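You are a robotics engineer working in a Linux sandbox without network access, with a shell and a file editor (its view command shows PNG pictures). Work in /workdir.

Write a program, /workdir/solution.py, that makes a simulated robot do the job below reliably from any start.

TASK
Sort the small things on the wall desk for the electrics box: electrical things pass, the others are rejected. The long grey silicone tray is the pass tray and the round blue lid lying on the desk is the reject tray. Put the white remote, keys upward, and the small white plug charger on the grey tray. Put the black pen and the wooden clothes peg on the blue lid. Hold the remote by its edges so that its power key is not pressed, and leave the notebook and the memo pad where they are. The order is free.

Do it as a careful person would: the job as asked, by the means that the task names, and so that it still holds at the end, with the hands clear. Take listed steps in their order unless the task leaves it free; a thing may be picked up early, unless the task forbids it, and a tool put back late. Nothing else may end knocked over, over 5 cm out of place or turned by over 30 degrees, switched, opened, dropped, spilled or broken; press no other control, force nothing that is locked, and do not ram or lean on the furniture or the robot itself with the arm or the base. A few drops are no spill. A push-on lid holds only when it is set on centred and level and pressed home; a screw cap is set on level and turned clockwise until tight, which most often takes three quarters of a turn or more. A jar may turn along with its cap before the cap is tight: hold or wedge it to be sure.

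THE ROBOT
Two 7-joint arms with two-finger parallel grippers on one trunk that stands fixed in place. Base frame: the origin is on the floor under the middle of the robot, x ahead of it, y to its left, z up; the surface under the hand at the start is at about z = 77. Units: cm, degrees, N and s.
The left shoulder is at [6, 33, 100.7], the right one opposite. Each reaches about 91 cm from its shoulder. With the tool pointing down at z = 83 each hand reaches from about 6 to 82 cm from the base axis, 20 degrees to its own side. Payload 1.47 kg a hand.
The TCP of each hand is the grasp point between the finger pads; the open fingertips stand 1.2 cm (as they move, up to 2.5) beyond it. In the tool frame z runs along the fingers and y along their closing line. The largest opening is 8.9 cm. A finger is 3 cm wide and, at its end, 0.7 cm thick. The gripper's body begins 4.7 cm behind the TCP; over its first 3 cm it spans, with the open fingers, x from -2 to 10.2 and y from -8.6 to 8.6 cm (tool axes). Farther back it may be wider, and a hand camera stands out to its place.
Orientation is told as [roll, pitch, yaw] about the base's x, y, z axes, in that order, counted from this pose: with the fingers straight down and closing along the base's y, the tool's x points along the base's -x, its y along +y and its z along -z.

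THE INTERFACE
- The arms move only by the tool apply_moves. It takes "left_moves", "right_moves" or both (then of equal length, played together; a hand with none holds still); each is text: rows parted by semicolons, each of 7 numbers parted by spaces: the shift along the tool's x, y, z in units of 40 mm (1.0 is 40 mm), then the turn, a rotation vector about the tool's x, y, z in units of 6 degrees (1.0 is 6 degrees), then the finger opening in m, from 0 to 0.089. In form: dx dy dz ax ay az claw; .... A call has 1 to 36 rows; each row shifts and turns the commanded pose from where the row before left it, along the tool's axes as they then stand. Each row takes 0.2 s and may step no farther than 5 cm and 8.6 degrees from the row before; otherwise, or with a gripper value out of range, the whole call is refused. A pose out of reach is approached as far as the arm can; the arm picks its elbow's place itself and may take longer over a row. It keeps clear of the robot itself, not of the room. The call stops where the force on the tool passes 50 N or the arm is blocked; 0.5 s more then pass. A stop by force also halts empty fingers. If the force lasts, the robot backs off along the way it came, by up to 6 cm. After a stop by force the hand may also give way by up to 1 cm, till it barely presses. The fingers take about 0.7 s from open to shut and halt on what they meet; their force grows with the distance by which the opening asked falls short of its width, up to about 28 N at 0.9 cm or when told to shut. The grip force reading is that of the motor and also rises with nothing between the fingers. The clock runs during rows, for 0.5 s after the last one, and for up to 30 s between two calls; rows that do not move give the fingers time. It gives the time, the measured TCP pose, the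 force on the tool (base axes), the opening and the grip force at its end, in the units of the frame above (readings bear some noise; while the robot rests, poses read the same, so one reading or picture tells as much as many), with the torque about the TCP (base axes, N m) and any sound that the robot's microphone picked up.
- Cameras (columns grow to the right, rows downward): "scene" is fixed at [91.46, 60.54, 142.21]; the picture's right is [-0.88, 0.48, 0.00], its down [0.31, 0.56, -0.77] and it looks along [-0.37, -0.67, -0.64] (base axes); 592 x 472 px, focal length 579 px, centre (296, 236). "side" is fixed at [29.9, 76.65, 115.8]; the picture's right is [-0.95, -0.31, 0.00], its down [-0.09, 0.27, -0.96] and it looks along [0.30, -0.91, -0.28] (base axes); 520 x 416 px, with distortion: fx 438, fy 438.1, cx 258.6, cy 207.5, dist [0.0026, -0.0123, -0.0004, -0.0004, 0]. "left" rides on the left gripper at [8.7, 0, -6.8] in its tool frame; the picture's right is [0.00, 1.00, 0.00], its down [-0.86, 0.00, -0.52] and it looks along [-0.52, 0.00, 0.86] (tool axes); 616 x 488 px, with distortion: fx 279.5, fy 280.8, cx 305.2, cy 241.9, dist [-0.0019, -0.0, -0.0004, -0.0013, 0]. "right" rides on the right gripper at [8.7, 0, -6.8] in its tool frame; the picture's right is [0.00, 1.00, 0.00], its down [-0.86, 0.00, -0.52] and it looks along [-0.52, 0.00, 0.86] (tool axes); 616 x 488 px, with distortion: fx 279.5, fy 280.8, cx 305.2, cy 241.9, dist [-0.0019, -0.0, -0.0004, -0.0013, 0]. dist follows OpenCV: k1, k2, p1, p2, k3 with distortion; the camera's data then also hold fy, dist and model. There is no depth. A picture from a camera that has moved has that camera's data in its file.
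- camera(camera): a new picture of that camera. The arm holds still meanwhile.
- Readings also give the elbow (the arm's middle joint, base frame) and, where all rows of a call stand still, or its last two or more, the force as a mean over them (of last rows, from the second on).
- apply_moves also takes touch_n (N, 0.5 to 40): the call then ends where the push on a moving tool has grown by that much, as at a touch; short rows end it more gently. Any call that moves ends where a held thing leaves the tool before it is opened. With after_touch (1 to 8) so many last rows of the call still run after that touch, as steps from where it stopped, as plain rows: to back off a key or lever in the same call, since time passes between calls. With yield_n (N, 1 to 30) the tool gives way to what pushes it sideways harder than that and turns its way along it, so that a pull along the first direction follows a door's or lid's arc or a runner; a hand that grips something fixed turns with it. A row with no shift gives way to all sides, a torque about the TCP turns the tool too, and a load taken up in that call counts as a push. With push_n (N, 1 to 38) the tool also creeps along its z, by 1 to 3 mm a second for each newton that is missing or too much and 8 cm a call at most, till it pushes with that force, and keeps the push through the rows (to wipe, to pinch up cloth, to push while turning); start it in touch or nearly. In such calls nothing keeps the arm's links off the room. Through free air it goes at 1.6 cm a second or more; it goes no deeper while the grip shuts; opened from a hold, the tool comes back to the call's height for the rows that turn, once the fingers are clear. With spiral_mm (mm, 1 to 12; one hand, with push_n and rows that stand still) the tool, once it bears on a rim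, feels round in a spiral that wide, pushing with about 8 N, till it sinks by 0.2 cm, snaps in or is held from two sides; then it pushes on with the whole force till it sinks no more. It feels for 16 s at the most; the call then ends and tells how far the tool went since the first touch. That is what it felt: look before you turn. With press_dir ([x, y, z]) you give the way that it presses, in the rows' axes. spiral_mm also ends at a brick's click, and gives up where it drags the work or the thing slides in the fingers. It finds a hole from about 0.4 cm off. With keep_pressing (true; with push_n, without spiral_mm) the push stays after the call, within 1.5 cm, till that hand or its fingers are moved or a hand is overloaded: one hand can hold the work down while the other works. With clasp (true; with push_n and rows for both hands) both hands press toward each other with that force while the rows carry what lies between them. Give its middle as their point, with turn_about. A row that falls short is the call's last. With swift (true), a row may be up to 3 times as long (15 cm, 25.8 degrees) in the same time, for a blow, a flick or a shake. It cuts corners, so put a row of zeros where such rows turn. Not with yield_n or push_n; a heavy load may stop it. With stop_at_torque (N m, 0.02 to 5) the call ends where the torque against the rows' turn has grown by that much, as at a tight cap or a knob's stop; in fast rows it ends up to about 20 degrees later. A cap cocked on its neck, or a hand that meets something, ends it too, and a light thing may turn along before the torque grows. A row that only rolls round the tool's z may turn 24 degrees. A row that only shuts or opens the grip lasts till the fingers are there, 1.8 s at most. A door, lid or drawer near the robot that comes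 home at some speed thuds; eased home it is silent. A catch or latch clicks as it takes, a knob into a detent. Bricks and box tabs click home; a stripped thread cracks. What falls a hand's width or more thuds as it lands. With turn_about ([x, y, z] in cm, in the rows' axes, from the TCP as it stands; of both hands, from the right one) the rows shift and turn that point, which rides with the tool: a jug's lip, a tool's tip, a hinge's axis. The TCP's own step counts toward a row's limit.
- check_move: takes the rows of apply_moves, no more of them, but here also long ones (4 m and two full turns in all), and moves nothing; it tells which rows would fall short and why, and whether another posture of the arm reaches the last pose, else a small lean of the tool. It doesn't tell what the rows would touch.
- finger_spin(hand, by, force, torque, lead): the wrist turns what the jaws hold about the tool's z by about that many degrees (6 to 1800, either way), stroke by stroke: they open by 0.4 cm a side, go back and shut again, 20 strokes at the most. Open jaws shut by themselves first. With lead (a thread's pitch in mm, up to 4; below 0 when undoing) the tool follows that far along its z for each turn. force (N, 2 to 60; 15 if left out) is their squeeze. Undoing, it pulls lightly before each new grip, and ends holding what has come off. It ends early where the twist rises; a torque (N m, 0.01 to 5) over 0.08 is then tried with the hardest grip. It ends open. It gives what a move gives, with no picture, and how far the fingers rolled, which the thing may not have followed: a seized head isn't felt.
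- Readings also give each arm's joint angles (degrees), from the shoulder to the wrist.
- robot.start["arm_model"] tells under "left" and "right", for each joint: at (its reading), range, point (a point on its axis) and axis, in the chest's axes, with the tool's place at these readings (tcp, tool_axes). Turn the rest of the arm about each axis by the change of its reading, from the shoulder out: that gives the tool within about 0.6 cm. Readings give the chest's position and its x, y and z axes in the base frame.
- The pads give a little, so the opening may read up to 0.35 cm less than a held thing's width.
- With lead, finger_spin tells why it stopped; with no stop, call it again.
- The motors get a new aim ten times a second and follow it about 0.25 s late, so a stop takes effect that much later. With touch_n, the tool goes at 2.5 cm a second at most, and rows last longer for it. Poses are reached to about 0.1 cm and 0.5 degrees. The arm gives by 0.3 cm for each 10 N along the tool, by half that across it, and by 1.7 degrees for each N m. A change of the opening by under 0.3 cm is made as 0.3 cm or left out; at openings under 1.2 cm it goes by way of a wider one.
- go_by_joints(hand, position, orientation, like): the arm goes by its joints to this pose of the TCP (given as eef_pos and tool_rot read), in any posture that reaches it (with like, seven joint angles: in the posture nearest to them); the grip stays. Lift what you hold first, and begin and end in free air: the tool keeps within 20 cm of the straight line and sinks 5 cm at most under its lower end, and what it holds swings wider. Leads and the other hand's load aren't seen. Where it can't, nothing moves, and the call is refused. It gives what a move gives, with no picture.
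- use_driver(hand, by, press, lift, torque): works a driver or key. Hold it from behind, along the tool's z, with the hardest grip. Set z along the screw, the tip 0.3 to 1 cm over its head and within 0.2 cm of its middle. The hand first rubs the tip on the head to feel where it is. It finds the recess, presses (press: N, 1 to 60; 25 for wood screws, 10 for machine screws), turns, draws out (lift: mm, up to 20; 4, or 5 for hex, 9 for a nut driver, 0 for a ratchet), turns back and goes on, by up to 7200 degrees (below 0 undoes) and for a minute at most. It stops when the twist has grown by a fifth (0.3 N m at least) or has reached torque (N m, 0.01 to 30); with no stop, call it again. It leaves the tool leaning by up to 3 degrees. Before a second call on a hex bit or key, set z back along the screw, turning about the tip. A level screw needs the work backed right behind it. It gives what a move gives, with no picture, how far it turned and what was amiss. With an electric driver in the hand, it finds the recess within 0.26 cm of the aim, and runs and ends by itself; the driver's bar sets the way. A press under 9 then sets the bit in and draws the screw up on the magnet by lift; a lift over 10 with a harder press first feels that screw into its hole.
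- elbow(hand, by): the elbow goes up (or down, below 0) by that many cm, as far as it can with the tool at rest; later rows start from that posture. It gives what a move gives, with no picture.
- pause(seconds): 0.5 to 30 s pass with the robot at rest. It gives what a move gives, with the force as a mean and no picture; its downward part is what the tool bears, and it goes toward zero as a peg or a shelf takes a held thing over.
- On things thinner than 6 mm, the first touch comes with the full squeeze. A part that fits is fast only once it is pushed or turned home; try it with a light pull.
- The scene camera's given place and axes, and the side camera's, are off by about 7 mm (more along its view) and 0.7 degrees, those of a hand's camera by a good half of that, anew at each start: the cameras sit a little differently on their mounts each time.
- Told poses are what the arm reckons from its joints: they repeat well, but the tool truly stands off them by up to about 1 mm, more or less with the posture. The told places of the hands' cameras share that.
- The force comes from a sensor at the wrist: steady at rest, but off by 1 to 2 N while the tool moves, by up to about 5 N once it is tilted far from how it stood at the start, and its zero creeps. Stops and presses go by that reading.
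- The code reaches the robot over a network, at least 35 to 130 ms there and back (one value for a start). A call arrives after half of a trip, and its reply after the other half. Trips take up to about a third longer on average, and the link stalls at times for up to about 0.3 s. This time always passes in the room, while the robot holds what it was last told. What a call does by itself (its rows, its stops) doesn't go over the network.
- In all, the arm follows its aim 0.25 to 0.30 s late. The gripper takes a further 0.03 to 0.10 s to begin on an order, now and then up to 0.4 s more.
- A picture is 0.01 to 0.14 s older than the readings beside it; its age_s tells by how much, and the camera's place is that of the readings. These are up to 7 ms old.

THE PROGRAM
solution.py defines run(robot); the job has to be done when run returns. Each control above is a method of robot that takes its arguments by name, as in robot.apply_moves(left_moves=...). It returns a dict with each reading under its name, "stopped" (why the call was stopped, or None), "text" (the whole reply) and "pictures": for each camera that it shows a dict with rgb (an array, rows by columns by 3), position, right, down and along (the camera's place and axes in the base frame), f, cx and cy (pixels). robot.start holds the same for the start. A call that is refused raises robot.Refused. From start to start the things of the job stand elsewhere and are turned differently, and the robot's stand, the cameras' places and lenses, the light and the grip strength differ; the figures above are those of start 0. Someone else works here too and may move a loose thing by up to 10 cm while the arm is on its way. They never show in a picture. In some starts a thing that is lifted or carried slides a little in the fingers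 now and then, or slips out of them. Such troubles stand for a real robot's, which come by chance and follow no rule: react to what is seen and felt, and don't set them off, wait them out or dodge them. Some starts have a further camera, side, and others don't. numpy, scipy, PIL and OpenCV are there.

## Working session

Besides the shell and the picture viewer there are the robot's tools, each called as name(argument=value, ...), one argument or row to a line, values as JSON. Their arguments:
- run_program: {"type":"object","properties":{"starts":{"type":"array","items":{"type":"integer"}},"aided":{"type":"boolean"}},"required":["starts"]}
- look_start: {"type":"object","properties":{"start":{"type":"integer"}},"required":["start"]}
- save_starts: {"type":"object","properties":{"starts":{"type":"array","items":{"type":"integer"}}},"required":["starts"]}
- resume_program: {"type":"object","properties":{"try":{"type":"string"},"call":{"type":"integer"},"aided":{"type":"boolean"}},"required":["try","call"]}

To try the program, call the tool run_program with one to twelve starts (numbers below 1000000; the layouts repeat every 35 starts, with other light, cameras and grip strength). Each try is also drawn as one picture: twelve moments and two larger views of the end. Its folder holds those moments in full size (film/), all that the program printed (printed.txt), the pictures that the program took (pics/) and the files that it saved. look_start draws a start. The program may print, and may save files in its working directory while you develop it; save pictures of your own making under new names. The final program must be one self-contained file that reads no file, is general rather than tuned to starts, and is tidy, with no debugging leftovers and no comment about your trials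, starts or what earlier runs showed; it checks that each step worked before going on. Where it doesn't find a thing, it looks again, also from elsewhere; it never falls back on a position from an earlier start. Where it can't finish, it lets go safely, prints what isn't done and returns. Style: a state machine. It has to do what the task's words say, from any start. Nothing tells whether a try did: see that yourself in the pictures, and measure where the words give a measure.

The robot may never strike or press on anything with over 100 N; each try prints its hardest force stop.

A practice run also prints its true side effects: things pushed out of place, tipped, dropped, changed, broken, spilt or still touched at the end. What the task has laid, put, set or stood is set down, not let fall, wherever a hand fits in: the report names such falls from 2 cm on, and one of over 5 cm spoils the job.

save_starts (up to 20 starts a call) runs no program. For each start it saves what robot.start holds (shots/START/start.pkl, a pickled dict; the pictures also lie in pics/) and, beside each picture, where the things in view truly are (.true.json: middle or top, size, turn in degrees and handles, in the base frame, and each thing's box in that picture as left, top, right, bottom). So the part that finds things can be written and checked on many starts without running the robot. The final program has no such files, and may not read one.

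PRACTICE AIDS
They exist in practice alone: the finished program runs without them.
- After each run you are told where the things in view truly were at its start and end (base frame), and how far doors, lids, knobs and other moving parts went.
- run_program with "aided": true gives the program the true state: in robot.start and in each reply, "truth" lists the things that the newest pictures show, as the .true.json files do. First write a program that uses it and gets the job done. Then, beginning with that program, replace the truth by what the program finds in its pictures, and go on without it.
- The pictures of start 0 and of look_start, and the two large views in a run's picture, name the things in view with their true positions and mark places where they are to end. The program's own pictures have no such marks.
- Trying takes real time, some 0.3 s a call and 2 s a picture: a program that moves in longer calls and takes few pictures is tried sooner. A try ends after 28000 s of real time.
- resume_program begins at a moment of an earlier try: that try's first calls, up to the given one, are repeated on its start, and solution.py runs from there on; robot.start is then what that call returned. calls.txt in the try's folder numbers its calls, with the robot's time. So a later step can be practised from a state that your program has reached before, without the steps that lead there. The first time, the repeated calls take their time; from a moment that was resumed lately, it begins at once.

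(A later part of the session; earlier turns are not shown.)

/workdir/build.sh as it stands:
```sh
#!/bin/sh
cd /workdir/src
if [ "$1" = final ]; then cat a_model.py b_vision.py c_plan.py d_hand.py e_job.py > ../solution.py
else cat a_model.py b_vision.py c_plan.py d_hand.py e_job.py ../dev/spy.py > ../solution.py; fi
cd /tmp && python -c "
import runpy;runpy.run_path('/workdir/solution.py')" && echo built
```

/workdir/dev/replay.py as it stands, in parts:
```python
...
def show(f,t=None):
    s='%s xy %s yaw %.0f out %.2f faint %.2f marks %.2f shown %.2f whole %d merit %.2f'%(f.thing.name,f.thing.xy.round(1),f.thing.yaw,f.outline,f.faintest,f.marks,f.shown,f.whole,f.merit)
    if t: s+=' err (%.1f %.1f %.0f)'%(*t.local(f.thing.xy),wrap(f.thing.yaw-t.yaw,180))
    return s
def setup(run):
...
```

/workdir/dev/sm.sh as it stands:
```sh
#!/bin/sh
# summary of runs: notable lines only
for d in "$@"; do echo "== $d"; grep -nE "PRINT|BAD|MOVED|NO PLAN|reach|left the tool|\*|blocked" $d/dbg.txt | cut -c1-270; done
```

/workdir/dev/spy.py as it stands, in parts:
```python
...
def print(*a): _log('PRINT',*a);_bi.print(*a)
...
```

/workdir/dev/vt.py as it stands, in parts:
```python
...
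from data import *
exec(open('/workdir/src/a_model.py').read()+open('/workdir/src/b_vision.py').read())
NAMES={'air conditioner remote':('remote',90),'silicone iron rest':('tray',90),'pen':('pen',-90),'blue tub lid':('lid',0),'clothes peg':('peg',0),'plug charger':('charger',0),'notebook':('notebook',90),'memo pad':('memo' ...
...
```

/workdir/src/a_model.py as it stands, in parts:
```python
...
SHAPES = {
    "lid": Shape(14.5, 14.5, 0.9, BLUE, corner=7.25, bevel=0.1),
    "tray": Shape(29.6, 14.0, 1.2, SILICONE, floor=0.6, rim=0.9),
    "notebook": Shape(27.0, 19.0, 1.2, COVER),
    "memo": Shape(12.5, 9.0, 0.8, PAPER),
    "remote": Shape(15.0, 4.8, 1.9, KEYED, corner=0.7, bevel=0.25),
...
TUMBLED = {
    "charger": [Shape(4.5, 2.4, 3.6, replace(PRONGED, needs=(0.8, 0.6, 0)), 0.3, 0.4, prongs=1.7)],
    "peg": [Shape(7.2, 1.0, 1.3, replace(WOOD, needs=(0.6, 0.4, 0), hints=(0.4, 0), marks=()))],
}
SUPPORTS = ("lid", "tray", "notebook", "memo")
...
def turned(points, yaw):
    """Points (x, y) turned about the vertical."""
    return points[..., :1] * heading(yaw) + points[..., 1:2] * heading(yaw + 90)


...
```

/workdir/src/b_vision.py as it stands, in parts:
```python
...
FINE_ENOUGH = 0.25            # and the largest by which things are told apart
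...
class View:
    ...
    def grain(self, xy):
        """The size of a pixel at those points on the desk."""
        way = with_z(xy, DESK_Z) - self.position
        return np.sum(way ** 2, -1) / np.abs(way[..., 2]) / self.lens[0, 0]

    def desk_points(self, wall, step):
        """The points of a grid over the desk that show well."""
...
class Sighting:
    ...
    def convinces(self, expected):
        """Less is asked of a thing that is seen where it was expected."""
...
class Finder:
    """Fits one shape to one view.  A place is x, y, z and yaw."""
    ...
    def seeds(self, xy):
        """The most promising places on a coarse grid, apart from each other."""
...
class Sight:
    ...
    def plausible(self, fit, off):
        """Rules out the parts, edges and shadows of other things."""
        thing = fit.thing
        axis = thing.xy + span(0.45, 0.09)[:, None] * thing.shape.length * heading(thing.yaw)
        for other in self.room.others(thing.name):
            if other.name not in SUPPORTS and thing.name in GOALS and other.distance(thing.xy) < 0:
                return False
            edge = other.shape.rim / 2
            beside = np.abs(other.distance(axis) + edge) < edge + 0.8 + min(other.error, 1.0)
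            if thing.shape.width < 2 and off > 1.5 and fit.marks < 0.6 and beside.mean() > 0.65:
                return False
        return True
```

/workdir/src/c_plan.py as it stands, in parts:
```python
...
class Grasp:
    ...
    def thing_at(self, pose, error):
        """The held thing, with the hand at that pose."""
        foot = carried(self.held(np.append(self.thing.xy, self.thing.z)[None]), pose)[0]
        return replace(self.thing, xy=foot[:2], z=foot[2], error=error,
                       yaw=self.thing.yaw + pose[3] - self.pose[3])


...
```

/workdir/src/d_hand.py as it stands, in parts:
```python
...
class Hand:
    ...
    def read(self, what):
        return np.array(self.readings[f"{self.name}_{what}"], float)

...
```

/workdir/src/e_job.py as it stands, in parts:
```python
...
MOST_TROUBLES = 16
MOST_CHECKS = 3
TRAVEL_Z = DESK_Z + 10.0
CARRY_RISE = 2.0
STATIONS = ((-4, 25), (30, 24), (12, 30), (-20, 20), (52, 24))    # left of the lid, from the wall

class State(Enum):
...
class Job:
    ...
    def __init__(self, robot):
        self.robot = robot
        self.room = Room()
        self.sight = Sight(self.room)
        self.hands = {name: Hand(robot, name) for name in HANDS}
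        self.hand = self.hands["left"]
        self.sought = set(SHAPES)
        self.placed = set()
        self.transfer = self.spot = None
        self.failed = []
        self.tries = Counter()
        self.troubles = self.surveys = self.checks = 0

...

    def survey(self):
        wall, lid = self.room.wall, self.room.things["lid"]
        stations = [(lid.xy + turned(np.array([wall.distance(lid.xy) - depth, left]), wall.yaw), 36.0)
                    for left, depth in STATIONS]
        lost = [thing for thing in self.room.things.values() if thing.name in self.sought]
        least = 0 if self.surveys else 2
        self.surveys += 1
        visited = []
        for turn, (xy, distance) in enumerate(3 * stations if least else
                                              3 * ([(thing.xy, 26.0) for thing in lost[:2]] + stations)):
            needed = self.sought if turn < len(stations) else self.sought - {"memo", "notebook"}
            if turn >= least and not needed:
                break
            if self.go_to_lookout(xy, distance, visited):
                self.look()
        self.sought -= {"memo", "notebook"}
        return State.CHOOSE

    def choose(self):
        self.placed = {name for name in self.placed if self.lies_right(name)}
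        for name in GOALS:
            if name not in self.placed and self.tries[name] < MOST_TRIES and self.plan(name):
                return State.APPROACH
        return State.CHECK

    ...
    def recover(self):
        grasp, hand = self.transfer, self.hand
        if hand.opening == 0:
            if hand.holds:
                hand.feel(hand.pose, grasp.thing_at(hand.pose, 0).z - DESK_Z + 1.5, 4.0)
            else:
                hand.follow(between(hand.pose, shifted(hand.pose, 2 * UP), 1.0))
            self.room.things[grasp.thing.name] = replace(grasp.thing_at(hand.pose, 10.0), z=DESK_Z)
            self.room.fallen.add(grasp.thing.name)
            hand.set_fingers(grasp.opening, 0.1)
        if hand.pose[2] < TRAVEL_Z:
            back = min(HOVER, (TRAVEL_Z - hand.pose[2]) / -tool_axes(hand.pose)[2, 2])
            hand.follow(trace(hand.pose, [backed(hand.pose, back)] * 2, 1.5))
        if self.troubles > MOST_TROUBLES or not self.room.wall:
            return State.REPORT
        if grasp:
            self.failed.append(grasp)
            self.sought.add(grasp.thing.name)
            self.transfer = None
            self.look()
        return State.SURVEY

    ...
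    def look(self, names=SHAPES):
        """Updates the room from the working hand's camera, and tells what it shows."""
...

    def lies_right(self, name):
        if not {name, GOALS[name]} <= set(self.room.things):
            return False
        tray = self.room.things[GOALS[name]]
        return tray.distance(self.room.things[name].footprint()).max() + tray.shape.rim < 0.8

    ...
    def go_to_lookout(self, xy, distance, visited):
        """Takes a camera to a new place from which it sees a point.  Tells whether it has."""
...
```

```bash
cd /workdir/dev && cat > fp.py <<'E'
# false candidates of global searches (true room), and the scores of the true ones
from replay import *
import glob
cv2.setNumThreads(1)
part=int(sys.argv[1]);names=sys.argv[3].split(',')
for d in sorted(glob.glob('/workdir/runs/'+sys.argv[2]))[part::2]:
    run=d.split('/')[-1]
    try:
      for i,h,v,T,now,held,rep,room,sight in setup(run):
        if held: continue
        for n in names:
            if n not in T: continue
            for k,shape in enumerate([SHAPES[n]]+TUMBLED.get(n,[])):
                f=Finder(v,room,n,shape);xy=v.desk_points(room.wall,1.3*f.reach);done=[]
                for fit in sorted([f.fit(p) for p in f.seeds(xy[v.grain(xy)<FINE_ENOUGH])],key=lambda f:-f.merit):
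                    off=np.linalg.norm(fit.thing.xy-T[n].xy)
                    if fit.convinces(False) and all(np.linalg.norm(fit.thing.xy-o)>1.5 for o in done):
                        done.append(fit.thing.xy)
                        print('TRUE' if off<1.5 else 'FALSE',run,i,'shape%d'%k,show(fit,T[n]),'plaus',sight.plausible(fit,99),'grain %.2f'%v.grain(fit.thing.xy),flush=True)
    except FileNotFoundError: pass
E
(timeout 550 python fp.py 0 '00[89]_*' pen,peg,charger,remote > fp0.txt 2>&1 &  timeout 550 python fp.py 1 '00[89]_*' pen,peg,charger,remote > fp1.txt 2>&1; wait); cat fp0.txt fp1.txt | grep -c TRUE; cat fp0.txt fp1.txt | grep -v ^TRUE | cut -c7-170 | sort -k4,4 -k3,3 | head -70; cat fp0.txt fp1.txt | grep ^TRUE | grep "plaus False" | cut -c1-170 | head -20
```

```text
203
009_start3 5 shape1 charger xy [58.7 12.3] yaw 310 out 0.83 faint 0.64 marks 0.04 shown 0.88 whole 1 merit 1.22 err (30.6 19.8 -62) plaus False grain 0.18
009_start6 5 shape1 charger xy [59.  27.9] yaw 136 out 0.82 faint 0.60 marks 0.04 shown 1.00 whole 1 merit 1.22 err (11.3 31.9 11) plaus False grain 0.19
009_start1 43 shape0 peg xy [62.2 -0. ] yaw 203 out 0.55 faint 0.39 marks 0.39 shown 0.91 whole 1 merit 1.04 err (6.0 -17.6 -17) plaus False grain 0.14
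009_start4 43 shape0 peg xy [53.3  2.2] yaw 200 out 0.61 faint 0.42 marks 0.32 shown 0.84 whole 1 merit 1.06 err (-12.9 14.3 1) plaus False grain 0.15
009_start5 43 shape0 peg xy [60.6  5.7] yaw 201 out 0.59 faint 0.48 marks 0.50 shown 0.88 whole 1 merit 1.16 err (5.6 -18.0 -20) plaus False grain 0.14
009_start6 37 shape0 peg xy [53.6 18.4] yaw 19 out 0.63 faint 0.49 marks 0.32 shown 0.88 whole 1 merit 1.11 err (4.3 -16.8 -20) plaus False grain 0.12
008_start0 42 shape1 peg xy [54.4  2.9] yaw 22 out 0.66 faint 0.55 marks 0.00 shown 0.97 whole 1 merit 1.02 err (-7.9 16.0 -8) plaus False grain 0.13
009_start1 49 shape1 peg xy [64.1  0.7] yaw 22 out 0.62 faint 0.48 marks 0.00 shown 1.00 whole 1 merit 0.96 err (4.1 -16.9 -18) plaus False grain 0.15
009_start2 41 shape1 peg xy [54.6  3. ] yaw 22 out 0.60 faint 0.51 marks 0.00 shown 0.97 whole 1 merit 0.95 err (-7.5 22.7 -8) plaus False grain 0.12
009_start3 39 shape1 peg xy [54.1  2.9] yaw 23 out 0.70 faint 0.57 marks 0.00 shown 0.97 whole 1 merit 1.07 err (7.6 -16.4 -8) plaus False grain 0.12
009_start4 41 shape1 peg xy [52.8  1.9] yaw 23 out 0.62 faint 0.52 marks 0.00 shown 1.00 whole 1 merit 0.98 err (-13.5 14.2 4) plaus False grain 0.14
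009_start4 41 shape1 peg xy [54.8  2.7] yaw 22 out 0.71 faint 0.54 marks 0.00 shown 0.84 whole 1 merit 1.04 err (-11.4 14.3 3) plaus False grain 0.13
009_start4 43 shape1 peg xy [53.7  2.6] yaw 23 out 0.62 faint 0.43 marks 0.00 shown 0.84 whole 1 merit 0.92 err (-12.4 14.6 4) plaus False grain 0.14
009_start5 41 shape1 peg xy [62.3  6.4] yaw 22 out 0.62 faint 0.46 marks 0.00 shown 0.91 whole 1 merit 0.94 err (3.9 -17.4 -19) plaus False grain 0.12
009_start6 37 shape1 peg xy [53.5 18.7] yaw 23 out 0.69 faint 0.62 marks 0.00 shown 0.97 whole 1 merit 1.07 err (4.2 -17.0 -16) plaus False grain 0.12
009_start6 39 shape1 peg xy [52.6 18.6] yaw 23 out 0.65 faint 0.44 marks 0.00 shown 0.94 whole 1 merit 0.97 err (5.0 -17.6 -16) plaus False grain 0.13
008_start0 3 shape0 pen xy [59.   8.2] yaw 45 out 0.74 faint 0.56 marks 0.00 shown 1.00 whole 1 merit 1.11 err (6.7 -1.4 10) plaus False grain 0.15
008_start0 74 shape0 pen xy [49.5 -7.2] yaw 135 out 0.76 faint 0.56 marks 0.00 shown 1.00 whole 1 merit 1.12 err (17.0 -13.1 -75) plaus False grain 0.09
009_start4 67 shape0 pen xy [49.6 -7.5] yaw 135 out 0.76 faint 0.45 marks 0.00 shown 1.00 whole 1 merit 1.09 err (17.1 -13.5 -75) plaus False grain 0.08
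009_start6 93 shape0 pen xy [41.7  3.7] yaw 134 out 0.75 faint 0.55 marks 0.00 shown 1.00 whole 1 merit 1.11 err (25.2 -12.7 -76) plaus False grain 0.10
```

```bash
cd /workdir && python - <<'E'
p='src/b_vision.py';s=open(p).read()
s=s.replace("off > 1.5 and fit.marks < 0.6 and beside","off > 1.5 and fit.merit < 1.22 and beside")
open(p,'w').write(s)
p='src/e_job.py';s=open(p).read()
a=s.index("    def survey(self):");b=s.index("    def choose(self):")
s=s[:a]+'''    def survey(self):
        visited = []
        for _ in range(SURVEY_ROUNDS):
            for xy, distance in self.targets():
                if not self.sought and self.outlooks >= 2:
                    return State.CHOOSE
                if self.go_to_lookout(xy, distance, visited):
                    self.outlooks += 1
                    self.look()
            self.sought -= {"memo", "notebook"}
            for name in self.sought & set(self.room.things):
                self.room.things[name] = replace(self.room.things[name], error=LOST)
        return State.CHOOSE

'''+s[b:]
s=s.replace('''    def lies_right(self, name):''','''    def targets(self):
        """Points of the desk to look at, and from how far: first where sought things were."""
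        for name in SHAPES:
            if name in self.sought and name in self.room.things:
                yield self.room.things[name].xy, 34.0 if name in SUPPORTS else 26.0
        wall, lid = self.room.wall, self.room.things["lid"]
        for left, depth in STATIONS:
            yield lid.xy + turned(np.array([wall.distance(lid.xy) - depth, left]), wall.yaw), 36.0

    def lies_right(self, name):''')
s=s.replace("self.troubles = self.surveys = self.checks = 0","self.troubles = self.outlooks = self.checks = 0")
s=s.replace("MOST_CHECKS = 3\n","MOST_CHECKS = 3\nSURVEY_ROUNDS = 3\nLOST = 40.0                   # the error of a thing that may be anywhere\n")
s=s.replace("        self.sought = set(SHAPES)\n","        self.sought = set(SHAPES) - {\"lid\"}\n")
s=s.replace("grasp.thing_at(hand.pose, 10.0)","grasp.thing_at(hand.pose, 2.5)")
open(p,'w').write(s)
E
./build.sh
```

```text
built
```

run_program(
  starts=[7,8,9,10,11,12,13],
  aided=true,
)

```text
start 7: the program ran to its end; ended at 170 s after 74 calls; force stops 0; side effects: none; picture: runs/010_start7/film.png
truly, at the start (base frame, cm): air conditioner remote middle [58.7, 14.6, 79.1], turned -45.0 degrees; silicone iron rest middle [42.1, -10.0, 77.6], turned 45.0 degrees; pen middle [66.0, 14.3, 78.7], turned -55.0 degrees; blue tub lid middle [72.0, -6.5, 77.5], turned -45.0 degrees; clothes peg middle [62.7, -19.7, 77.5], turned -150.0 degrees; plug charger middle [85.4, 28.0, 78.2], turned -36.0 degrees; peg jaw middle [62.6, -20.6, 77.5], turned to -0.0 degrees (shut 0.0, open 15.0); power key middle [58.3, 14.2, 80.2], slid to -0.0 (shut 0.0, open 0.2); memo pad middle [58.7, 2.6, 78.6], turned -69.0 degrees; notebook middle [62.4, 10.9, 77.6], turned -51.0 degrees; right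 desk drawer middle [59.2, 6.5, 68.0], slid to 0.0 (shut 0.0, open 28.0)
truly, at the end (base frame, cm): air conditioner remote middle [40.2, -7.4, 78.5], turned -136.0 degrees; silicone iron rest middle [42.1, -10.0, 77.6], turned 45.0 degrees; pen middle [71.4, -7.0, 78.4], turned -50.0 degrees; blue tub lid middle [72.0, -6.5, 77.5], turned -45.0 degrees; clothes peg middle [69.5, -3.6, 78.4], turned -139.0 degrees; plug charger middle [49.2, -15.5, 78.8], turned 45.0 degrees; power key middle [39.8, -7.1, 79.6], slid to -0.0 (shut 0.0, open 0.2); memo pad middle [58.7, 2.6, 78.6], turned -69.0 degrees; notebook middle [62.4, 10.9, 77.6], turned -51.0 degrees; peg jaw middle [69.6, -4.5, 78.4], turned to -0.0 degrees (shut 0.0, open 15.0); right desk drawer middle [59.2, 6.5, 68.0], slid to 0.0 (shut 0.0, open 28.0)
truly, parts that move: peg jaw turns from 0 (shut) to 15 (open) degrees: -0 at the start, -0 to -0 on the way, -0 at the end; power key slides from 0 (shut) to 2 (open) mm: -0 at the start, -0 to -0 on the way, -0 at the end; right desk drawer slides from 0 (shut) to 280 (open) mm: 0 at the start, 0 to 0 on the way, 0 at the end; left desk drawer slides from 0 (shut) to 280 (open) mm: 0 at the start, 0 to 0 on the way, 0 at the end

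start 8: the program ran to its end; ended at 183 s after 82 calls; force stops 0; side effects: none; picture: runs/010_start8/film.png
truly, at the start (base frame, cm): air conditioner remote middle [57.3, 11.3, 79.1], turned -45.0 degrees; silicone iron rest middle [44.1, -10.1, 77.6], turned 45.0 degrees; pen middle [64.6, 11.1, 78.7], turned -55.0 degrees; blue tub lid middle [70.6, -9.7, 77.5], turned -45.0 degrees; clothes peg middle [59.8, -30.1, 77.5], turned -73.0 degrees; plug charger middle [86.5, 27.6, 78.2], turned -88.0 degrees; power key middle [56.9, 11.0, 80.2], slid to -0.0 (shut 0.0, open 0.2); notebook middle [60.9, 7.7, 77.6], turned -51.0 degrees; memo pad middle [57.3, -0.7, 78.6], turned -69.0 degrees; peg jaw middle [60.6, -30.3, 77.5], turned to -0.0 degrees (shut 0.0, open 15.0); right desk drawer middle [62.7, 2.9, 68.0], slid to 0.0 (shut 0.0, open 28.0)
truly, at the end (base frame, cm): air conditioner remote middle [42.1, -7.7, 78.5], turned -134.0 degrees; silicone iron rest middle [44.1, -10.1, 77.6], turned 45.0 degrees; pen middle [70.3, -10.2, 78.4], turned -61.0 degrees; blue tub lid middle [70.6, -9.8, 77.5], turned -45.0 degrees; clothes peg middle [68.3, -6.9, 78.4], turned -150.0 degrees; plug charger middle [50.2, -16.8, 78.8], turned -135.0 degrees; power key middle [41.8, -7.3, 79.6], slid to -0.0 (shut 0.0, open 0.2); memo pad middle [57.3, -0.7, 78.6], turned -69.0 degrees; notebook middle [60.9, 7.7, 77.6], turned -51.0 degrees; peg jaw middle [68.2, -7.8, 78.4], turned to -0.0 degrees (shut 0.0, open 15.0); right desk drawer middle [62.7, 2.9, 68.0], slid to 0.0 (shut 0.0, open 28.0)
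truly, parts that move: power key slides from 0 (shut) to 2 (open) mm: -0 at the start, -0 to -0 on the way, -0 at the end; peg jaw turns from 0 (shut) to 15 (open) degrees: -0 at the start, -0 to -0 on the way, -0 at the end; right desk drawer slides from 0 (shut) to 280 (open) mm: 0 at the start, 0 to 0 on the way, 0 at the end; left desk drawer slides from 0 (shut) to 280 (open) mm: 0 at the start, 0 to 0 on the way, 0 at the end
Trouble in GRASP: the remote is not where it was

start 9: the program ran to its end; ended at 303 s after 136 calls; force stops 0; side effects: none; picture: runs/010_start9/film.png
truly, at the start (base frame, cm): air conditioner remote middle [58.1, 17.6, 79.1], turned -45.0 degrees; silicone iron rest middle [44.9, -3.9, 77.6], turned 45.0 degrees; pen middle [65.5, 17.3, 78.7], turned -55.0 degrees; blue tub lid middle [71.4, -3.5, 77.5], turned -45.0 degrees; clothes peg middle [58.4, -23.8, 77.5], turned 97.0 degrees; plug charger middle [76.1, 34.9, 78.2], turned 2.0 degrees; power key middle [57.8, 17.2, 80.2], slid to -0.0 (shut 0.0, open 0.2); notebook middle [61.8, 13.9, 77.6], turned -51.0 degrees; peg jaw middle [57.6, -23.4, 77.5], turned to -0.0 degrees (shut 0.0, open 15.0); memo pad middle [58.1, 5.5, 78.6], turned -69.0 degrees; right desk drawer middle [62.7, 10.0, 68.0], slid to 0.0 (shut 0.0, open 28.0); wet wipes tub middle [96.4, 33.3, 83.8], turned -67.0 degrees
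truly, at the end (base frame, cm): air conditioner remote middle [42.6, -1.4, 78.5], turned -135.0 degrees; silicone iron rest middle [44.9, -3.9, 77.6], turned 45.0 degrees; pen middle [71.0, -3.5, 78.4], turned -100.0 degrees; blue tub lid middle [71.4, -3.7, 77.5], turned -45.0 degrees; clothes peg middle [72.1, 0.2, 78.4], turned 170.0 degrees; plug charger middle [51.8, -9.5, 78.8], turned 45.0 degrees; power key middle [42.2, -1.0, 79.6], slid to -0.0 (shut 0.0, open 0.2); memo pad middle [58.1, 5.5, 78.6], turned -69.0 degrees; notebook middle [61.8, 13.9, 77.6], turned -51.0 degrees; peg jaw middle [71.5, -0.5, 78.4], turned to -0.0 degrees (shut 0.0, open 15.0); right desk drawer middle [62.7, 10.0, 68.0], slid to 0.0 (shut 0.0, open 28.0)
truly, parts that move: power key slides from 0 (shut) to 2 (open) mm: -0 at the start, -0 to -0 on the way, -0 at the end; peg jaw turns from 0 (shut) to 15 (open) degrees: -0 at the start, -0 to -0 on the way, -0 at the end; right desk drawer slides from 0 (shut) to 280 (open) mm: 0 at the start, 0 to 0 on the way, 0 at the end; left desk drawer slides from 0 (shut) to 280 (open) mm: 0 at the start, 0 to 0 on the way, 0 at the end
Trouble in CARRY: the left hand fell short of its aim
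Trouble in SURVEY: the left hand fell short of its aim
Trouble in SURVEY: the left hand fell short of its aim
Trouble in GRASP: the peg is not where it was
Trouble in GRASP: the peg is not where it was

start 10: the program ran to its end; ended at 166 s after 73 calls; force stops 0; side effects: none; picture: runs/010_start10/film.png
truly, at the start (base frame, cm): air conditioner remote middle [57.6, 11.0, 79.1], turned -45.0 degrees; silicone iron rest middle [44.4, -10.4, 77.6], turned 45.0 degrees; pen middle [65.0, 10.7, 78.7], turned -55.0 degrees; blue tub lid middle [70.9, -10.1, 77.5], turned -45.0 degrees; clothes peg middle [65.6, -28.5, 77.5], turned -114.0 degrees; plug charger middle [73.5, 24.4, 78.2], turned 100.0 degrees; peg jaw middle [66.1, -29.3, 77.5], turned to -0.0 degrees (shut 0.0, open 15.0); power key middle [57.3, 10.6, 80.2], slid to -0.0 (shut 0.0, open 0.2); memo pad middle [57.6, -1.0, 78.6], turned -69.0 degrees; notebook middle [61.3, 7.3, 77.6], turned -51.0 degrees; right desk drawer middle [62.7, 2.9, 68.0], slid to 0.0 (shut 0.0, open 28.0)
truly, at the end (base frame, cm): air conditioner remote middle [42.1, -7.9, 78.5], turned -135.0 degrees; silicone iron rest middle [44.4, -10.4, 77.6], turned 45.0 degrees; pen middle [70.5, -10.3, 78.4], turned -60.0 degrees; blue tub lid middle [71.1, -10.2, 77.5], turned -45.0 degrees; clothes peg middle [69.4, -7.2, 78.4], turned -150.0 degrees; plug charger middle [51.3, -16.1, 78.8], turned 46.0 degrees; power key middle [41.8, -7.6, 79.6], slid to -0.0 (shut 0.0, open 0.2); memo pad middle [57.6, -1.0, 78.6], turned -69.0 degrees; notebook middle [61.3, 7.3, 77.6], turned -51.0 degrees; peg jaw middle [69.3, -8.0, 78.4], turned to -0.0 degrees (shut 0.0, open 15.0); right desk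 drawer middle [62.7, 2.9, 68.0], slid to 0.0 (shut 0.0, open 28.0)
truly, parts that move: peg jaw turns from 0 (shut) to 15 (open) degrees: -0 at the start, -0 to -0 on the way, -0 at the end; power key slides from 0 (shut) to 2 (open) mm: -0 at the start, -0 to -0 on the way, -0 at the end; right desk drawer slides from 0 (shut) to 280 (open) mm: 0 at the start, 0 to 0 on the way, 0 at the end; left desk drawer slides from 0 (shut) to 280 (open) mm: 0 at the start, 0 to 0 on the way, 0 at the end

start 11: the program ran to its end; ended at 166 s after 72 calls; force stops 0; side effects: none; picture: runs/010_start11/film.png
truly, at the start (base frame, cm): air conditioner remote middle [55.4, 18.4, 79.1], turned -45.0 degrees; silicone iron rest middle [40.1, -4.0, 77.6], turned -141.0 degrees; pen middle [62.8, 18.1, 78.7], turned -55.0 degrees; blue tub lid middle [68.7, -2.7, 77.5], turned -45.0 degrees; clothes peg middle [61.2, -11.2, 77.5], turned -83.0 degrees; plug charger middle [85.7, 44.9, 78.2], turned 2.0 degrees; power key middle [55.1, 18.1, 80.2], slid to -0.0 (shut 0.0, open 0.2); notebook middle [59.1, 14.7, 77.6], turned -51.0 degrees; memo pad middle [55.4, 6.4, 78.6], turned -69.0 degrees; peg jaw middle [62.0, -11.6, 77.5], turned to -0.0 degrees (shut 0.0, open 15.0); right desk drawer middle [55.6, 10.0, 68.0], slid to 0.0 (shut 0.0, open 28.0)
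truly, at the end (base frame, cm): air conditioner remote middle [38.3, -1.5, 78.5], turned 39.0 degrees; silicone iron rest middle [40.1, -4.0, 77.6], turned -141.0 degrees; pen middle [68.2, -2.8, 78.4], turned -81.0 degrees; blue tub lid middle [68.8, -2.8, 77.5], turned -45.0 degrees; clothes peg middle [68.1, 1.0, 78.4], turned -170.0 degrees; plug charger middle [45.3, -11.3, 78.8], turned -141.0 degrees; power key middle [38.6, -1.9, 79.6], slid to -0.0 (shut 0.0, open 0.2); memo pad middle [55.4, 6.4, 78.6], turned -69.0 degrees; notebook middle [59.1, 14.7, 77.6], turned -51.0 degrees; peg jaw middle [67.8, 0.2, 78.4], turned to -0.0 degrees (shut 0.0, open 15.0); right desk drawer middle [55.6, 10.0, 68.0], slid to 0.0 (shut 0.0, open 28.0)
truly, parts that move: power key slides from 0 (shut) to 2 (open) mm: -0 at the start, -0 to -0 on the way, -0 at the end; peg jaw turns from 0 (shut) to 15 (open) degrees: -0 at the start, -0 to -0 on the way, -0 at the end; right desk drawer slides from 0 (shut) to 280 (open) mm: 0 at the start, 0 to 0 on the way, 0 at the end; left desk drawer slides from 0 (shut) to 280 (open) mm: 0 at the start, 0 to 0 on the way, 0 at the end

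start 12: the program ran to its end; ended at 168 s after 71 calls; force stops 0; side effects: none; picture: runs/010_start12/film.png
truly, at the start (base frame, cm): air conditioner remote middle [60.9, 7.7, 79.1], turned -45.0 degrees; silicone iron rest middle [47.7, -13.8, 77.6], turned 45.0 degrees; pen middle [68.3, 7.4, 78.7], turned -55.0 degrees; blue tub lid middle [74.3, -13.4, 77.5], turned -45.0 degrees; clothes peg middle [58.5, -28.5, 77.5], turned 41.0 degrees; plug charger middle [78.9, 23.8, 78.2], turned 79.0 degrees; power key middle [60.6, 7.3, 80.2], slid to -0.0 (shut 0.0, open 0.2); peg jaw middle [58.4, -27.7, 77.5], turned to -0.0 degrees (shut 0.0, open 15.0); memo pad middle [61.0, -4.4, 78.6], turned -69.0 degrees; notebook middle [64.6, 4.0, 77.6], turned -51.0 degrees
truly, at the end (base frame, cm): air conditioner remote middle [45.6, -11.2, 78.5], turned -134.0 degrees; silicone iron rest middle [47.7, -13.8, 77.6], turned 45.0 degrees; pen middle [73.9, -13.2, 78.4], turned -60.0 degrees; blue tub lid middle [74.2, -13.3, 77.5], turned -45.0 degrees; clothes peg middle [72.4, -10.8, 78.4], turned 30.0 degrees; plug charger middle [56.1, -20.1, 78.8], turned 46.0 degrees; power key middle [45.3, -10.8, 79.6], slid to -0.0 (shut 0.0, open 0.2); memo pad middle [61.0, -4.4, 78.6], turned -69.0 degrees; notebook middle [64.6, 4.0, 77.6], turned -51.0 degrees; peg jaw middle [72.4, -9.9, 78.4], turned to -0.0 degrees (shut 0.0, open 15.0); right desk drawer middle [66.3, -0.6, 68.0], slid to 0.0 (shut 0.0, open 28.0)
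truly, parts that move: power key slides from 0 (shut) to 2 (open) mm: -0 at the start, -0 to -0 on the way, -0 at the end; peg jaw turns from 0 (shut) to 15 (open) degrees: -0 at the start, -0 to -0 on the way, -0 at the end; right desk drawer slides from 0 (shut) to 280 (open) mm: 0 at the start, 0 to 0 on the way, 0 at the end; left desk drawer slides from 0 (shut) to 280 (open) mm: 0 at the start, 0 to 0 on the way, 0 at the end

start 13: the program ran to its end; ended at 214 s after 88 calls; force stops 0; side effects: none; picture: runs/010_start13/film.png
truly, at the start (base frame, cm): air conditioner remote middle [65.5, 7.3, 79.1], turned -45.0 degrees; silicone iron rest middle [52.3, -14.1, 77.6], turned 45.0 degrees; pen middle [72.9, 7.0, 78.7], turned -55.0 degrees; blue tub lid middle [78.8, -13.8, 77.5], turned -45.0 degrees; clothes peg middle [70.7, -27.2, 77.5], turned -82.0 degrees; plug charger middle [89.9, 27.1, 78.2], turned 44.0 degrees; memo pad middle [65.6, -4.7, 78.6], turned -69.0 degrees; power key middle [65.2, 7.0, 80.2], slid to -0.0 (shut 0.0, open 0.2); peg jaw middle [71.5, -27.5, 77.5], turned to -0.0 degrees (shut 0.0, open 15.0); notebook middle [69.2, 3.6, 77.6], turned -51.0 degrees; right desk drawer middle [66.3, -0.6, 68.0], slid to 0.0 (shut 0.0, open 28.0)
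truly, at the end (base frame, cm): air conditioner remote middle [50.6, -11.7, 78.5], turned -136.0 degrees; silicone iron rest middle [52.3, -14.1, 77.6], turned 45.0 degrees; pen middle [78.6, -14.3, 78.4], turned -60.0 degrees; blue tub lid middle [79.0, -13.9, 77.5], turned -45.0 degrees; clothes peg middle [77.0, -11.3, 78.4], turned 40.0 degrees; plug charger middle [96.3, 33.2, 78.2], turned 31.0 degrees; wet wipes tub middle [112.1, 18.2, 83.8], turned 9.0 degrees; left desk drawer middle [106.9, 40.1, 68.0], slid to 0.0 (shut 0.0, open 28.0); notebook middle [69.2, 3.6, 77.6], turned -51.0 degrees; power key middle [50.2, -11.3, 79.6], slid to -0.0 (shut 0.0, open 0.2); memo pad middle [65.6, -4.7, 78.6], turned -69.0 degrees; right desk drawer middle [66.3, -0.6, 68.0], slid to 0.0 (shut 0.0, open 28.0)
truly, parts that move: power key slides from 0 (shut) to 2 (open) mm: -0 at the start, -0 to -0 on the way, -0 at the end; peg jaw turns from 0 (shut) to 15 (open) degrees: -0 at the start, -0 to -0 on the way, -0 at the end; right desk drawer slides from 0 (shut) to 280 (open) mm: 0 at the start, 0 to 0 on the way, 0 at the end; left desk drawer slides from 0 (shut) to 280 (open) mm: 0 at the start, 0 to 0 on the way, 0 at the end
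Trouble in GRASP: the peg is not where it was
Trouble in GRASP: the peg is not where it was
Not done: the charger is not on the tray.
```

```bash
cd /workdir && dev/sm.sh runs/010_start{7,8,10,11,12}; echo; sed -n 1,140p runs/010_start9/dbg.txt | cut -c1-330 | grep -vE "STOP stopped in row .*force on the tool changed" | head -120
```

```text
== runs/010_start7
83:  look 54 left charger MOVED(6.1)(0.1 0.1 1) | sought | cpu 0.4
== runs/010_start8
67:PRINT Trouble in GRASP: the remote is not where it was
73:  look 47 left notebook(0.1 -0.2 -0) memo(-0.0 -0.2 -0) remote MOVED(6.7)(0.0 -0.2 0) | sought | cpu 0.5
== runs/010_start10
89:  look 58 left charger(-0.0 0.5 -162) BAD | sought | cpu 0.3
== runs/010_start11
== runs/010_start12

ORIENT
SURVEY
   . 1 6.5 right 26 [28.06, -31.01, 105.61] [-0.1, 0.1, -180.0] F [0.4, -0.1, 0.1] gap 8.88 q [-12, -53, 10, 142, 8, 90, -6] e [-14, -28, 122] 
   . 2 11.9 left 24 [55.84, 3.56, 103.58] [0.1, 19.9, 149.9] F [-0.2, -0.3, 0.1] gap 8.88 q [150, -10, -115, 106, -13, 50, 9] e [15, 33, 129] 
  look 3 left lid(0.1 -0.1 0) tray(0.1 -0.2 0) notebook(-0.1 -0.2 -0) memo(0.0 0.0 0) pen(-0.1 0.7 1) peg(0.3 -0.0 -1) | sought charger remote | cpu 1.7
   . 4 16.5 left 13 [75.17, 25.64, 102.53] [0.2, 30.2, -179.6] F [-0.3, -0.8, -0.1] gap 8.88 q [154, -28, -139, 88, -32, 43, 26] e [23, 37, 125] 
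  look 5 left lid=(0.1 -0.1 0) charger(0.1 -0.1 -3) pen(-0.3 0.3 -0) | sought remote | cpu 0.5
   . 6 19.2 left 8 [62.99, 17.67, 103.59] [0.1, 20.0, 165.0] F [-0.4, -0.6, 0.1] gap 8.88 q [143, -12, -123, 104, -14, 50, 9] e [16, 35, 129] 
  look 7 left lid(-0.1 -0.0 0) tray=(0.1 -0.2 0) notebook(0.1 0.0 -0) memo(0.1 0.0 3) remote(0.2 -0.0 -0) charger(-0.0 -0.2 1) pen(-0.1 0.5 -0) | sought | cpu 0.4
CHOOSE
  plan pen left [66.4, 17.1, 81.3, 34.5, 15.0, 5.0] open 2.8 w 1.0 foot 78.2 cost 2.3 spot [71.3, -3.5, 77.9, 340.0] cpu 0.8
APPROACH
   . 8 23.7 left 11 [65.38, 15.88, 86.99] [-5.4, 14.9, -147.0] F [-0.3, 0.4, -0.1] gap 2.76 q [164, -42, -131, 90, -51, 66, 82] e [28, 35, 120] 
  look 9 left notebook=(0.1 0.0 -0) pen(-0.1 0.3 -2) | sought | cpu 0.2
  plan pen left [66.3, 17.2, 81.3, 33.3, 15.0, 5.0] open 2.8 w 1.0 foot 78.2 cost 0.8 spot [71.3, -3.5, 77.9, 340.0] cpu 0.3
GRASP
   . 10 25.8 left 5 [66.05, 16.87, 82.94] [-5.4, 14.9, -148.0] F [-0.3, -0.2, 0.2] gap 2.76 q [164, -45, -133, 91, -55, 62, 83] e [29, 36, 119] 
  look 11 left pen(-0.1 0.3 -2) | sought | cpu 0.1
   . 13 30.6 left 1 [66.38, 17.17, 81.17] [-5.4, 14.8, -148.0] F [-0.6, 0.3, 0.5] gap 2.76 q [164, -47, -134, 91, -56, 61, 84] e [30, 36, 118] 
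   . 14 32.4 left 4 [66.28, 17.2, 81.16] [-5.4, 14.8, -148.0] F [-0.4, 0.3, -0.1] gap 0.97 q [164, -47, -134, 91, -56, 61, 84] e [30, 36, 118] 
CARRY
   . 15 33.8 left 4 [66.31, 17.21, 83.23] [-5.3, 14.8, -148.0] F [-0.4, 0.0, 0.0] gap 0.97 q [163, -46, -132, 91, -55, 63, 83] e [30, 36, 119] 
   . 16 37.5 left 18 [70.67, -0.73, 83.21] [-5.1, 15.3, 165.9] F [-0.3, -0.3, 0.4] gap 0.97 q [175, -84, -90, 63, -100, 86, 45] e [35, 30, 104] left hand out of reach, approached as far as the arm can: row 15 (row 15: joint 1 at its end (1 is at the shoulder); short by 1.4 cm and 3.0 degrees) 
   . 17 38.3 left 4 [70.65, -0.77, 83.24] [-5.1, 15.3, 165.5] F [-0.5, 0.1, -0.1] gap 0.97 q [175, -84, -90, 63, -100, 86, 45] e [35, 30, 104] left hand out of reach, approached as far as the arm can: row 1 (row 1: joint 1 at its end (1 is at the shoulder); short by 1.0 cm and 2.0 degrees) 
PRINT Trouble in CARRY: the left hand fell short of its aim
RECOVER
   . 19 47.2 left 4 [70.67, -0.89, 80.9] [-5.1, 15.2, 165.5] F [-0.4, -0.2, 0.6] gap 2.83 q [175, -86, -91, 63, -100, 84, 45] e [36, 30, 103] 
   . 20 48.8 left 5 [69.09, -1.03, 86.79] [-5.0, 15.3, 165.5] F [-0.5, -0.8, 0.0] gap 2.83 q [174, -81, -88, 67, -97, 88, 46] e [35, 31, 105] 
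  look 21 left lid(-0.0 0.0 0) | sought pen | cpu 0.5
SURVEY
   . 22 51.4 left 7 [66.87, 1.47, 93.59] [0.1, 19.9, 150.2] F [-0.4, -0.7, 0.2] gap 8.88 q [159, -80, -80, 83, -92, 85, 33] e [35, 39, 107] 
  look 23 left lid(-0.1 -0.0 0) notebook=(0.1 0.0 -0) memo(0.3 0.0 -0) | sought pen | cpu 0.7
   . 24 54.4 left 8 [56.44, 4.21, 103.54] [-0.1, 19.9, 149.8] F [-0.2, -0.4, 0.1] gap 8.88 q [147, -73, -67, 100, -82, 94, 42] e [32, 44, 111] 
  look 25 left lid(-0.1 -0.2 0) tray(0.2 -0.2 0) notebook(0.0 -0.1 -1) memo(0.0 0.1 1) remote=(0.2 -0.0 -0) peg(0.3 0.1 -1) | sought pen | cpu 0.9
   . 26 58.5 left 13 [75.94, 25.82, 102.56] [0.2, 30.1, -179.9] F [-0.3, -0.5, 0.4] gap 8.88 q [138, -76, -74, 82, -98, 85, 42] e [30, 48, 109] 
  look 27 left lid=(-0.1 -0.2 0) remote=(0.2 -0.0 -0) charger(0.1 -0.0 -3) | sought pen | cpu 1.0
   . 28 61.6 left 8 [63.75, 18.12, 103.52] [0.0, 19.8, 165.0] F [-0.2, -0.5, 0.2] gap 8.88 q [135, -75, -66, 97, -85, 96, 40] e [29, 49, 110] 
  look 29 left lid(-0.1 -0.1 0) tray=(0.2 -0.2 0) notebook(0.1 -0.0 -0) memo(0.2 -0.1 1) remote(0.2 -0.0 -0) charger(-0.0 -0.1 0) | sought pen | cpu 0.7
   . 30 65.8 left 14 [49.37, -10.02, 103.51] [-0.1, 20.2, 134.9] F [-0.4, -0.5, 0.1] gap 8.88 q [166, -70, -71, 94, -82, 91, 39] e [33, 35, 112] 
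  look 31 left lid(0.2 -0.4 0) tray(0.0 -0.1 -0) notebook=(0.1 -0.0 -0) memo=(0.2 -0.1 1) peg(0.1 0.0 -0) | sought pen | cpu 0.9
   . 32 72.2 left 25 [87.0, 41.63, 100.85] [-0.3, 40.0, -180.0] F [-0.9, -0.7, 0.6] gap 8.88 q [142, -82, -76, 55, -104, 68, 19] e [32, 47, 106] 
  look 33 left charger=(-0.0 -0.1 0) | sought pen | cpu 0.8
   . 34 77.2 left 20 [68.92, 1.75, 94.32] [0.1, 22.3, -153.3] F [-0.7, -0.2, 0.2] gap 8.88 q [175, -72, -89, 65, -96, 97, 85] e [34, 30, 110] left hand out of reach, approached as far as the arm can: row 17 (row 17: joint 1 at its end (1 is at the shoulder); short by 2.2 cm and 2.0 degrees) 
   . 35 78.0 left 3 [68.87, 1.64, 94.35] [0.2, 22.2, -152.9] F [-0.6, -0.1, 0.2] gap 8.88 q [175, -72, -89, 65, -96, 97, 86] e [34, 30, 110] left hand out of reach, approached as far as the arm can: row 1 (row 1: joint 1 at its end (1 is at the shoulder); short by 2.4 cm and 2.0 degrees) 
PRINT Trouble in SURVEY: the left hand fell short of its aim
RECOVER
SURVEY
   . 36 80.8 left 11 [66.86, 1.51, 93.58] [0.0, 20.0, 149.8] F [-0.7, -0.6, 0.1] gap 8.88 q [158, -79, -81, 83, -90, 83, 32] e [35, 39, 107] 
  look 37 left lid(-0.1 0.0 0) notebook=(0.1 -0.0 -0) memo(0.2 0.0 -1) | sought pen | cpu 1.0
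   . 38 84.0 left 8 [56.41, 4.3, 103.6] [0.0, 19.8, 150.2] F [-0.5, -0.5, 0.2] gap 8.88 q [146, -71, -68, 100, -80, 92, 42] e [31, 44, 112] 
  look 39 left lid(-0.0 -0.1 0) tray(0.2 -0.2 0) notebook(-0.1 -0.2 -0) memo(0.0 0.1 0) remote=(0.2 -0.0 -0) peg=(0.1 0.0 -0) | sought pen | cpu 0.9
   . 40 88.1 left 13 [76.12, 25.84, 102.5] [0.1, 30.1, 179.9] F [-0.8, -0.5, 0.1] gap 8.88 q [138, -74, -76, 81, -96, 83, 42] e [30, 48, 110] 
  look 41 left lid=(-0.0 -0.1 0) remote=(0.2 -0.0 -0) charger(0.0 -0.1 -3) | sought pen | cpu 1.1
   . 42 91.3 left 8 [63.69, 18.16, 103.56] [-0.2, 19.8, 165.0] F [-0.6, -0.4, 0.2] gap 8.88 q [134, -73, -68, 97, -83, 94, 40] e [29, 49, 111] 
  look 43 left lid(-0.1 -0.1 0) tray=(0.2 -0.2 0) notebook(0.1 0.0 -0) memo(0.1 0.0 3) remote(0.2 -0.0 -0) charger(-0.0 -0.2 2) | sought pen | cpu 0.9
   . 44 95.5 left 14 [49.27, -9.78, 103.72] [0.0, 20.0, 135.3] F [-0.5, -0.6, 0.1] gap 8.88 q [165, -68, -72, 94, -79, 89, 39] e [33, 35, 113] 
  look 45 left lid(0.1 -0.4 0) tray(-0.1 -0.1 -1) notebook=(0.1 0.0 -0) memo=(0.1 0.0 3) peg(0.1 0.1 -0) | sought pen | cpu 0.9
   . 46 102.0 left 25 [87.46, 41.24, 100.45] [0.5, 40.1, 179.8] F [-0.7, -0.5, 0.3] gap 8.88 q [143, -82, -78, 54, -102, 66, 18] e [32, 46, 106] 
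   . 47 103.0 left 2 [87.29, 41.41, 100.72] [-0.1, 39.8, -179.8] F [-0.6, -0.9, 0.2] gap 8.88 q [143, -81, -78, 54, -102, 67, 19] e [32, 46, 106] 
  look 48 left  | sought pen | cpu 0.8
   . 49 107.8 left 20 [68.94, 1.74, 94.18] [0.1, 22.2, -152.9] F [-0.5, -0.4, 0.1] gap 8.88 q [175, -74, -86, 65, -99, 99, 86] e [34, 30, 109] left hand out of reach, approached as far as the arm can: row 17 (row 17: joint 1 at its end (1 is at the shoulder); short by 2.2 cm and 1.0 degrees) 
   . 50 108.6 left 3 [68.91, 1.69, 94.19] [0.4, 21.8, -152.3] F [-0.4, -0.1, 0.2] gap 8.88 q [176, -74, -86, 65, -99, 99, 86] e [34, 30, 109] left hand out of reach, approached as far as the arm can: row 1 (row 1: joint 1 at its end (1 is at the shoulder); short by 2.5 cm and 2.0 degrees) 
PRINT Trouble in SURVEY: the left hand fell short of its aim
RECOVER
SURVEY
   . 51 111.5 left 11 [66.86, 1.49, 93.61] [-0.2, 20.1, 150.2] F [-0.6, -0.5, 0.2] gap 8.88 q [158, -79, -80, 83, -92, 84, 33] e [34, 39, 107] 
  look 52 left lid(-0.0 -0.0 0) memo(0.2 0.0 0) | sought pen | cpu 0.9
   . 53 114.5 left 8 [56.36, 4.32, 103.63] [-0.2, 20.0, 149.8] F [-0.1, -0.7, -0.1] gap 8.88 q [147, -73, -67, 100, -82, 94, 42] e [32, 44, 111] 
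  look 54 left lid(0.1 -0.1 0) tray(0.1 -0.1 0) notebook(-0.0 -0.2 -1) memo(0.0 0.1 1) remote=(0.2 -0.0 -0) pen(-0.1 0.5 0) peg=(0.1 0.1 -0) | sought | cpu 0.9
CHOOSE
  plan pen right [70.4, -1.3, 80.7, -12.5, 10.0, 0.0] open 2.8 w 1.0 foot 77.9 cost 1.7 spot [71.4, -3.9, 77.9, 170.0] cpu 0.3
APPROACH
   . 55 120.0 left 19 [27.94, 41.01, 105.64] [0.3, -0.4, -179.8] F [0.1, -0.3, 0.2] gap 8.88 q [88, -94, -31, 133, -44, 132, 57] e [8, 63, 103] 
   . 56 126.1 right 25 [69.38, -1.02, 86.67] [-0.1, 10.0, 167.8] F [0.4, -0.7, -0.2] gap 2.81 q [8, 55, 39, 61, -42, 68, 58] e [32, -26, 114] 
  look 57 right lid(-0.2 0.1 0) pen(-0.0 0.3 -1) | sought | cpu 0.2
  plan pen right [70.4, -1.0, 80.7, -14.0, 10.0, 0.0] open 2.8 w 1.0 foot 77.9 cost 0.2 spot [71.3, -3.5, 77.9, 170.0] cpu 0.7
GRASP
   . 58 128.7 right 5 [70.04, -0.96, 82.37] [0.3, 9.9, 165.9] F [0.2, -0.5, -0.2] gap 2.81 q [10, 60, 36, 60, -42, 65, 60] e [33, -25, 112] 
  look 59 right pen(-0.1 0.3 -1) | sought | cpu 0.1
   . 61 133.5 right 1 [70.33, -1.01, 80.79] [-0.1, 10.0, 166.3] F [0.3, -0.7, 0.0] gap 2.81 q [9, 61, 36, 60, -43, 63, 60] e [33, -25, 111] 
   . 62 135.3 right 4 [70.33, -1.0, 80.8] [-0.1, 10.0, 166.3] F [0.4, -0.5, 0.0] gap 0.97 q [9, 61, 36, 60, -43, 63, 60] e [33, -25, 111] 
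CARRY
   . 63 136.7 right 4 [70.32, -1.0, 83.02] [-0.1, 10.0, 166.3] F [0.5, -0.9, -0.2] gap 0.97 q [10, 59, 36, 59, -42, 65, 59] e [33, -25, 112] 
   . 64 138.4 right 5 [71.23, -3.48, 83.01] [0.0, 10.1, 169.8] F [0.1, -0.5, -0.1] gap 0.97 q [6, 58, 36, 62, -42, 63, 54] e [33, -27, 113] 
  look 65 right lid=(-0.2 0.1 0) | sought | cpu 0.2
PLACE
   . 66 139.6 right 2 [71.22, -3.48, 83.0] [0.0, 10.1, 169.8] F [0.3, -0.6, -0.1] gap 0.97 q [6, 58, 36, 62, -42, 63, 54] e [33, -27, 113] 
   . 68 146.2 right 4 [71.33, -3.48, 80.79] [0.0, 10.0, 170.3] F [0.2, -0.4, 0.4] gap 2.76 q [6, 60, 36, 62, -42, 61, 54] e [33, -27, 112] 
   . 69 147.8 right 5 [70.28, -3.38, 86.8] [0.0, 10.0, 170.3] F [0.3, -0.6, 0.0] gap 2.76 q [6, 54, 37, 64, -39, 66, 53] e [32, -27, 115] 
  look 70 right lid=(-0.2 0.1 0) pen(-0.1 0.2 -1) peg=(0.1 0.1 -0) | sought | cpu 0.2
SURVEY
CHOOSE
  plan peg right [57.8, -23.0, 80.0, -83.0, 20.0, 0.0] open 3.2 w 1.4 foot 77.0 cost 2.3 spot [71.9, -0.2, 77.9, 170.0] cpu 1.7
APPROACH
   . 71 153.2 right 14 [57.52, -20.91, 85.6] [0.3, 19.9, 97.2] F [0.4, -0.4, -0.2] gap 3.24 q [-1, 24, 24, 107, -33, 62, 124] e [22, -31, 126] 
  look 72 right peg(0.1 -0.1 -0) | sought | cpu 0.3
  plan peg right [58.0, -23.0, 80.0, -83.5, 20.0, 0.0] open 3.2 w 1.4 foot 77.0 cost 0.8 spot [71.9, -0.2, 77.9, 170.0] cpu 0.7
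GRASP
   . 73 155.8 right 5 [57.98, -22.39, 81.67] [-0.1, 20.2, 96.6] F [0.6, -0.6, 0.0] gap 3.24 q [-1, 28, 22, 108, -36, 56, 126] e [24, -31, 124] 
  look 74 right  | sought | cpu 0.2
PRINT Trouble in GRASP: the peg is not where it was
RECOVER
   . 75 157.6 right 5 [57.79, -20.43, 87.04] [-0.1, 20.2, 96.6] F [0.4, -0.3, 0.2] gap 3.24 q [-2, 24, 26, 105, -33, 64, 124] e [22, -31, 126] 
  look 76 right peg(0.1 -0.1 -0) | sought | cpu 0.3
SURVEY
CHOOSE
  plan peg left [58.1, -23.0, 80.0, -83.3, 20.0, 0.0] open 3.2 w 1.4 foot 77.0 cost 2.5 spot [71.9, -0.2, 77.9, 170.0] cpu 1.8
APPROACH
   . 77 164.0 right 16 [27.91, -30.97, 105.59] [-0.1, -0.2, 179.7] F [0.3, -0.4, 0.3] gap 8.88 q [9, -52, -2, 142, -2, 90, 8] e [-14, -36, 123] 
   . 78 171.6 left 27 [57.86, -21.03, 85.61] [0.2, 20.2, 96.6] F [-0.3, -0.5, 0.2] gap 3.29 q [46, 54, -5, 60, 22, 52, -52] e [25, 14, 114] 
  look 79 left peg(-0.1 0.0 -0) | sought | cpu 0.3
  plan peg left [57.9, -23.2, 80.0, -83.5, 20.0, 0.0] open 3.2 w 1.4 foot 77.0 cost 1.0 spot [71.9, -0.2, 77.9, 170.0] cpu 0.7
GRASP
   . 80 174.3 left 5 [57.86, -22.55, 81.67] [-0.2, 19.7, 96.5] F [0.1, -0.2, -0.1] gap 3.29 q [47, 60, -5, 56, 21, 51, -50] e [26, 13, 111] 
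  look 81 left  | sought | cpu 0.2
PRINT Trouble in GRASP: the peg is not where it was
RECOVER
   . 82 176.1 left 5 [57.62, -20.58, 87.02] [-0.2, 19.7, 96.5] F [-0.2, -0.7, -0.2] gap 3.29 q [46, 51, -5, 62, 21, 53, -51] e [25, 15, 115] 
  look 83 left peg(-0.1 -0.0 1) | sought | cpu 0.4
SURVEY
```

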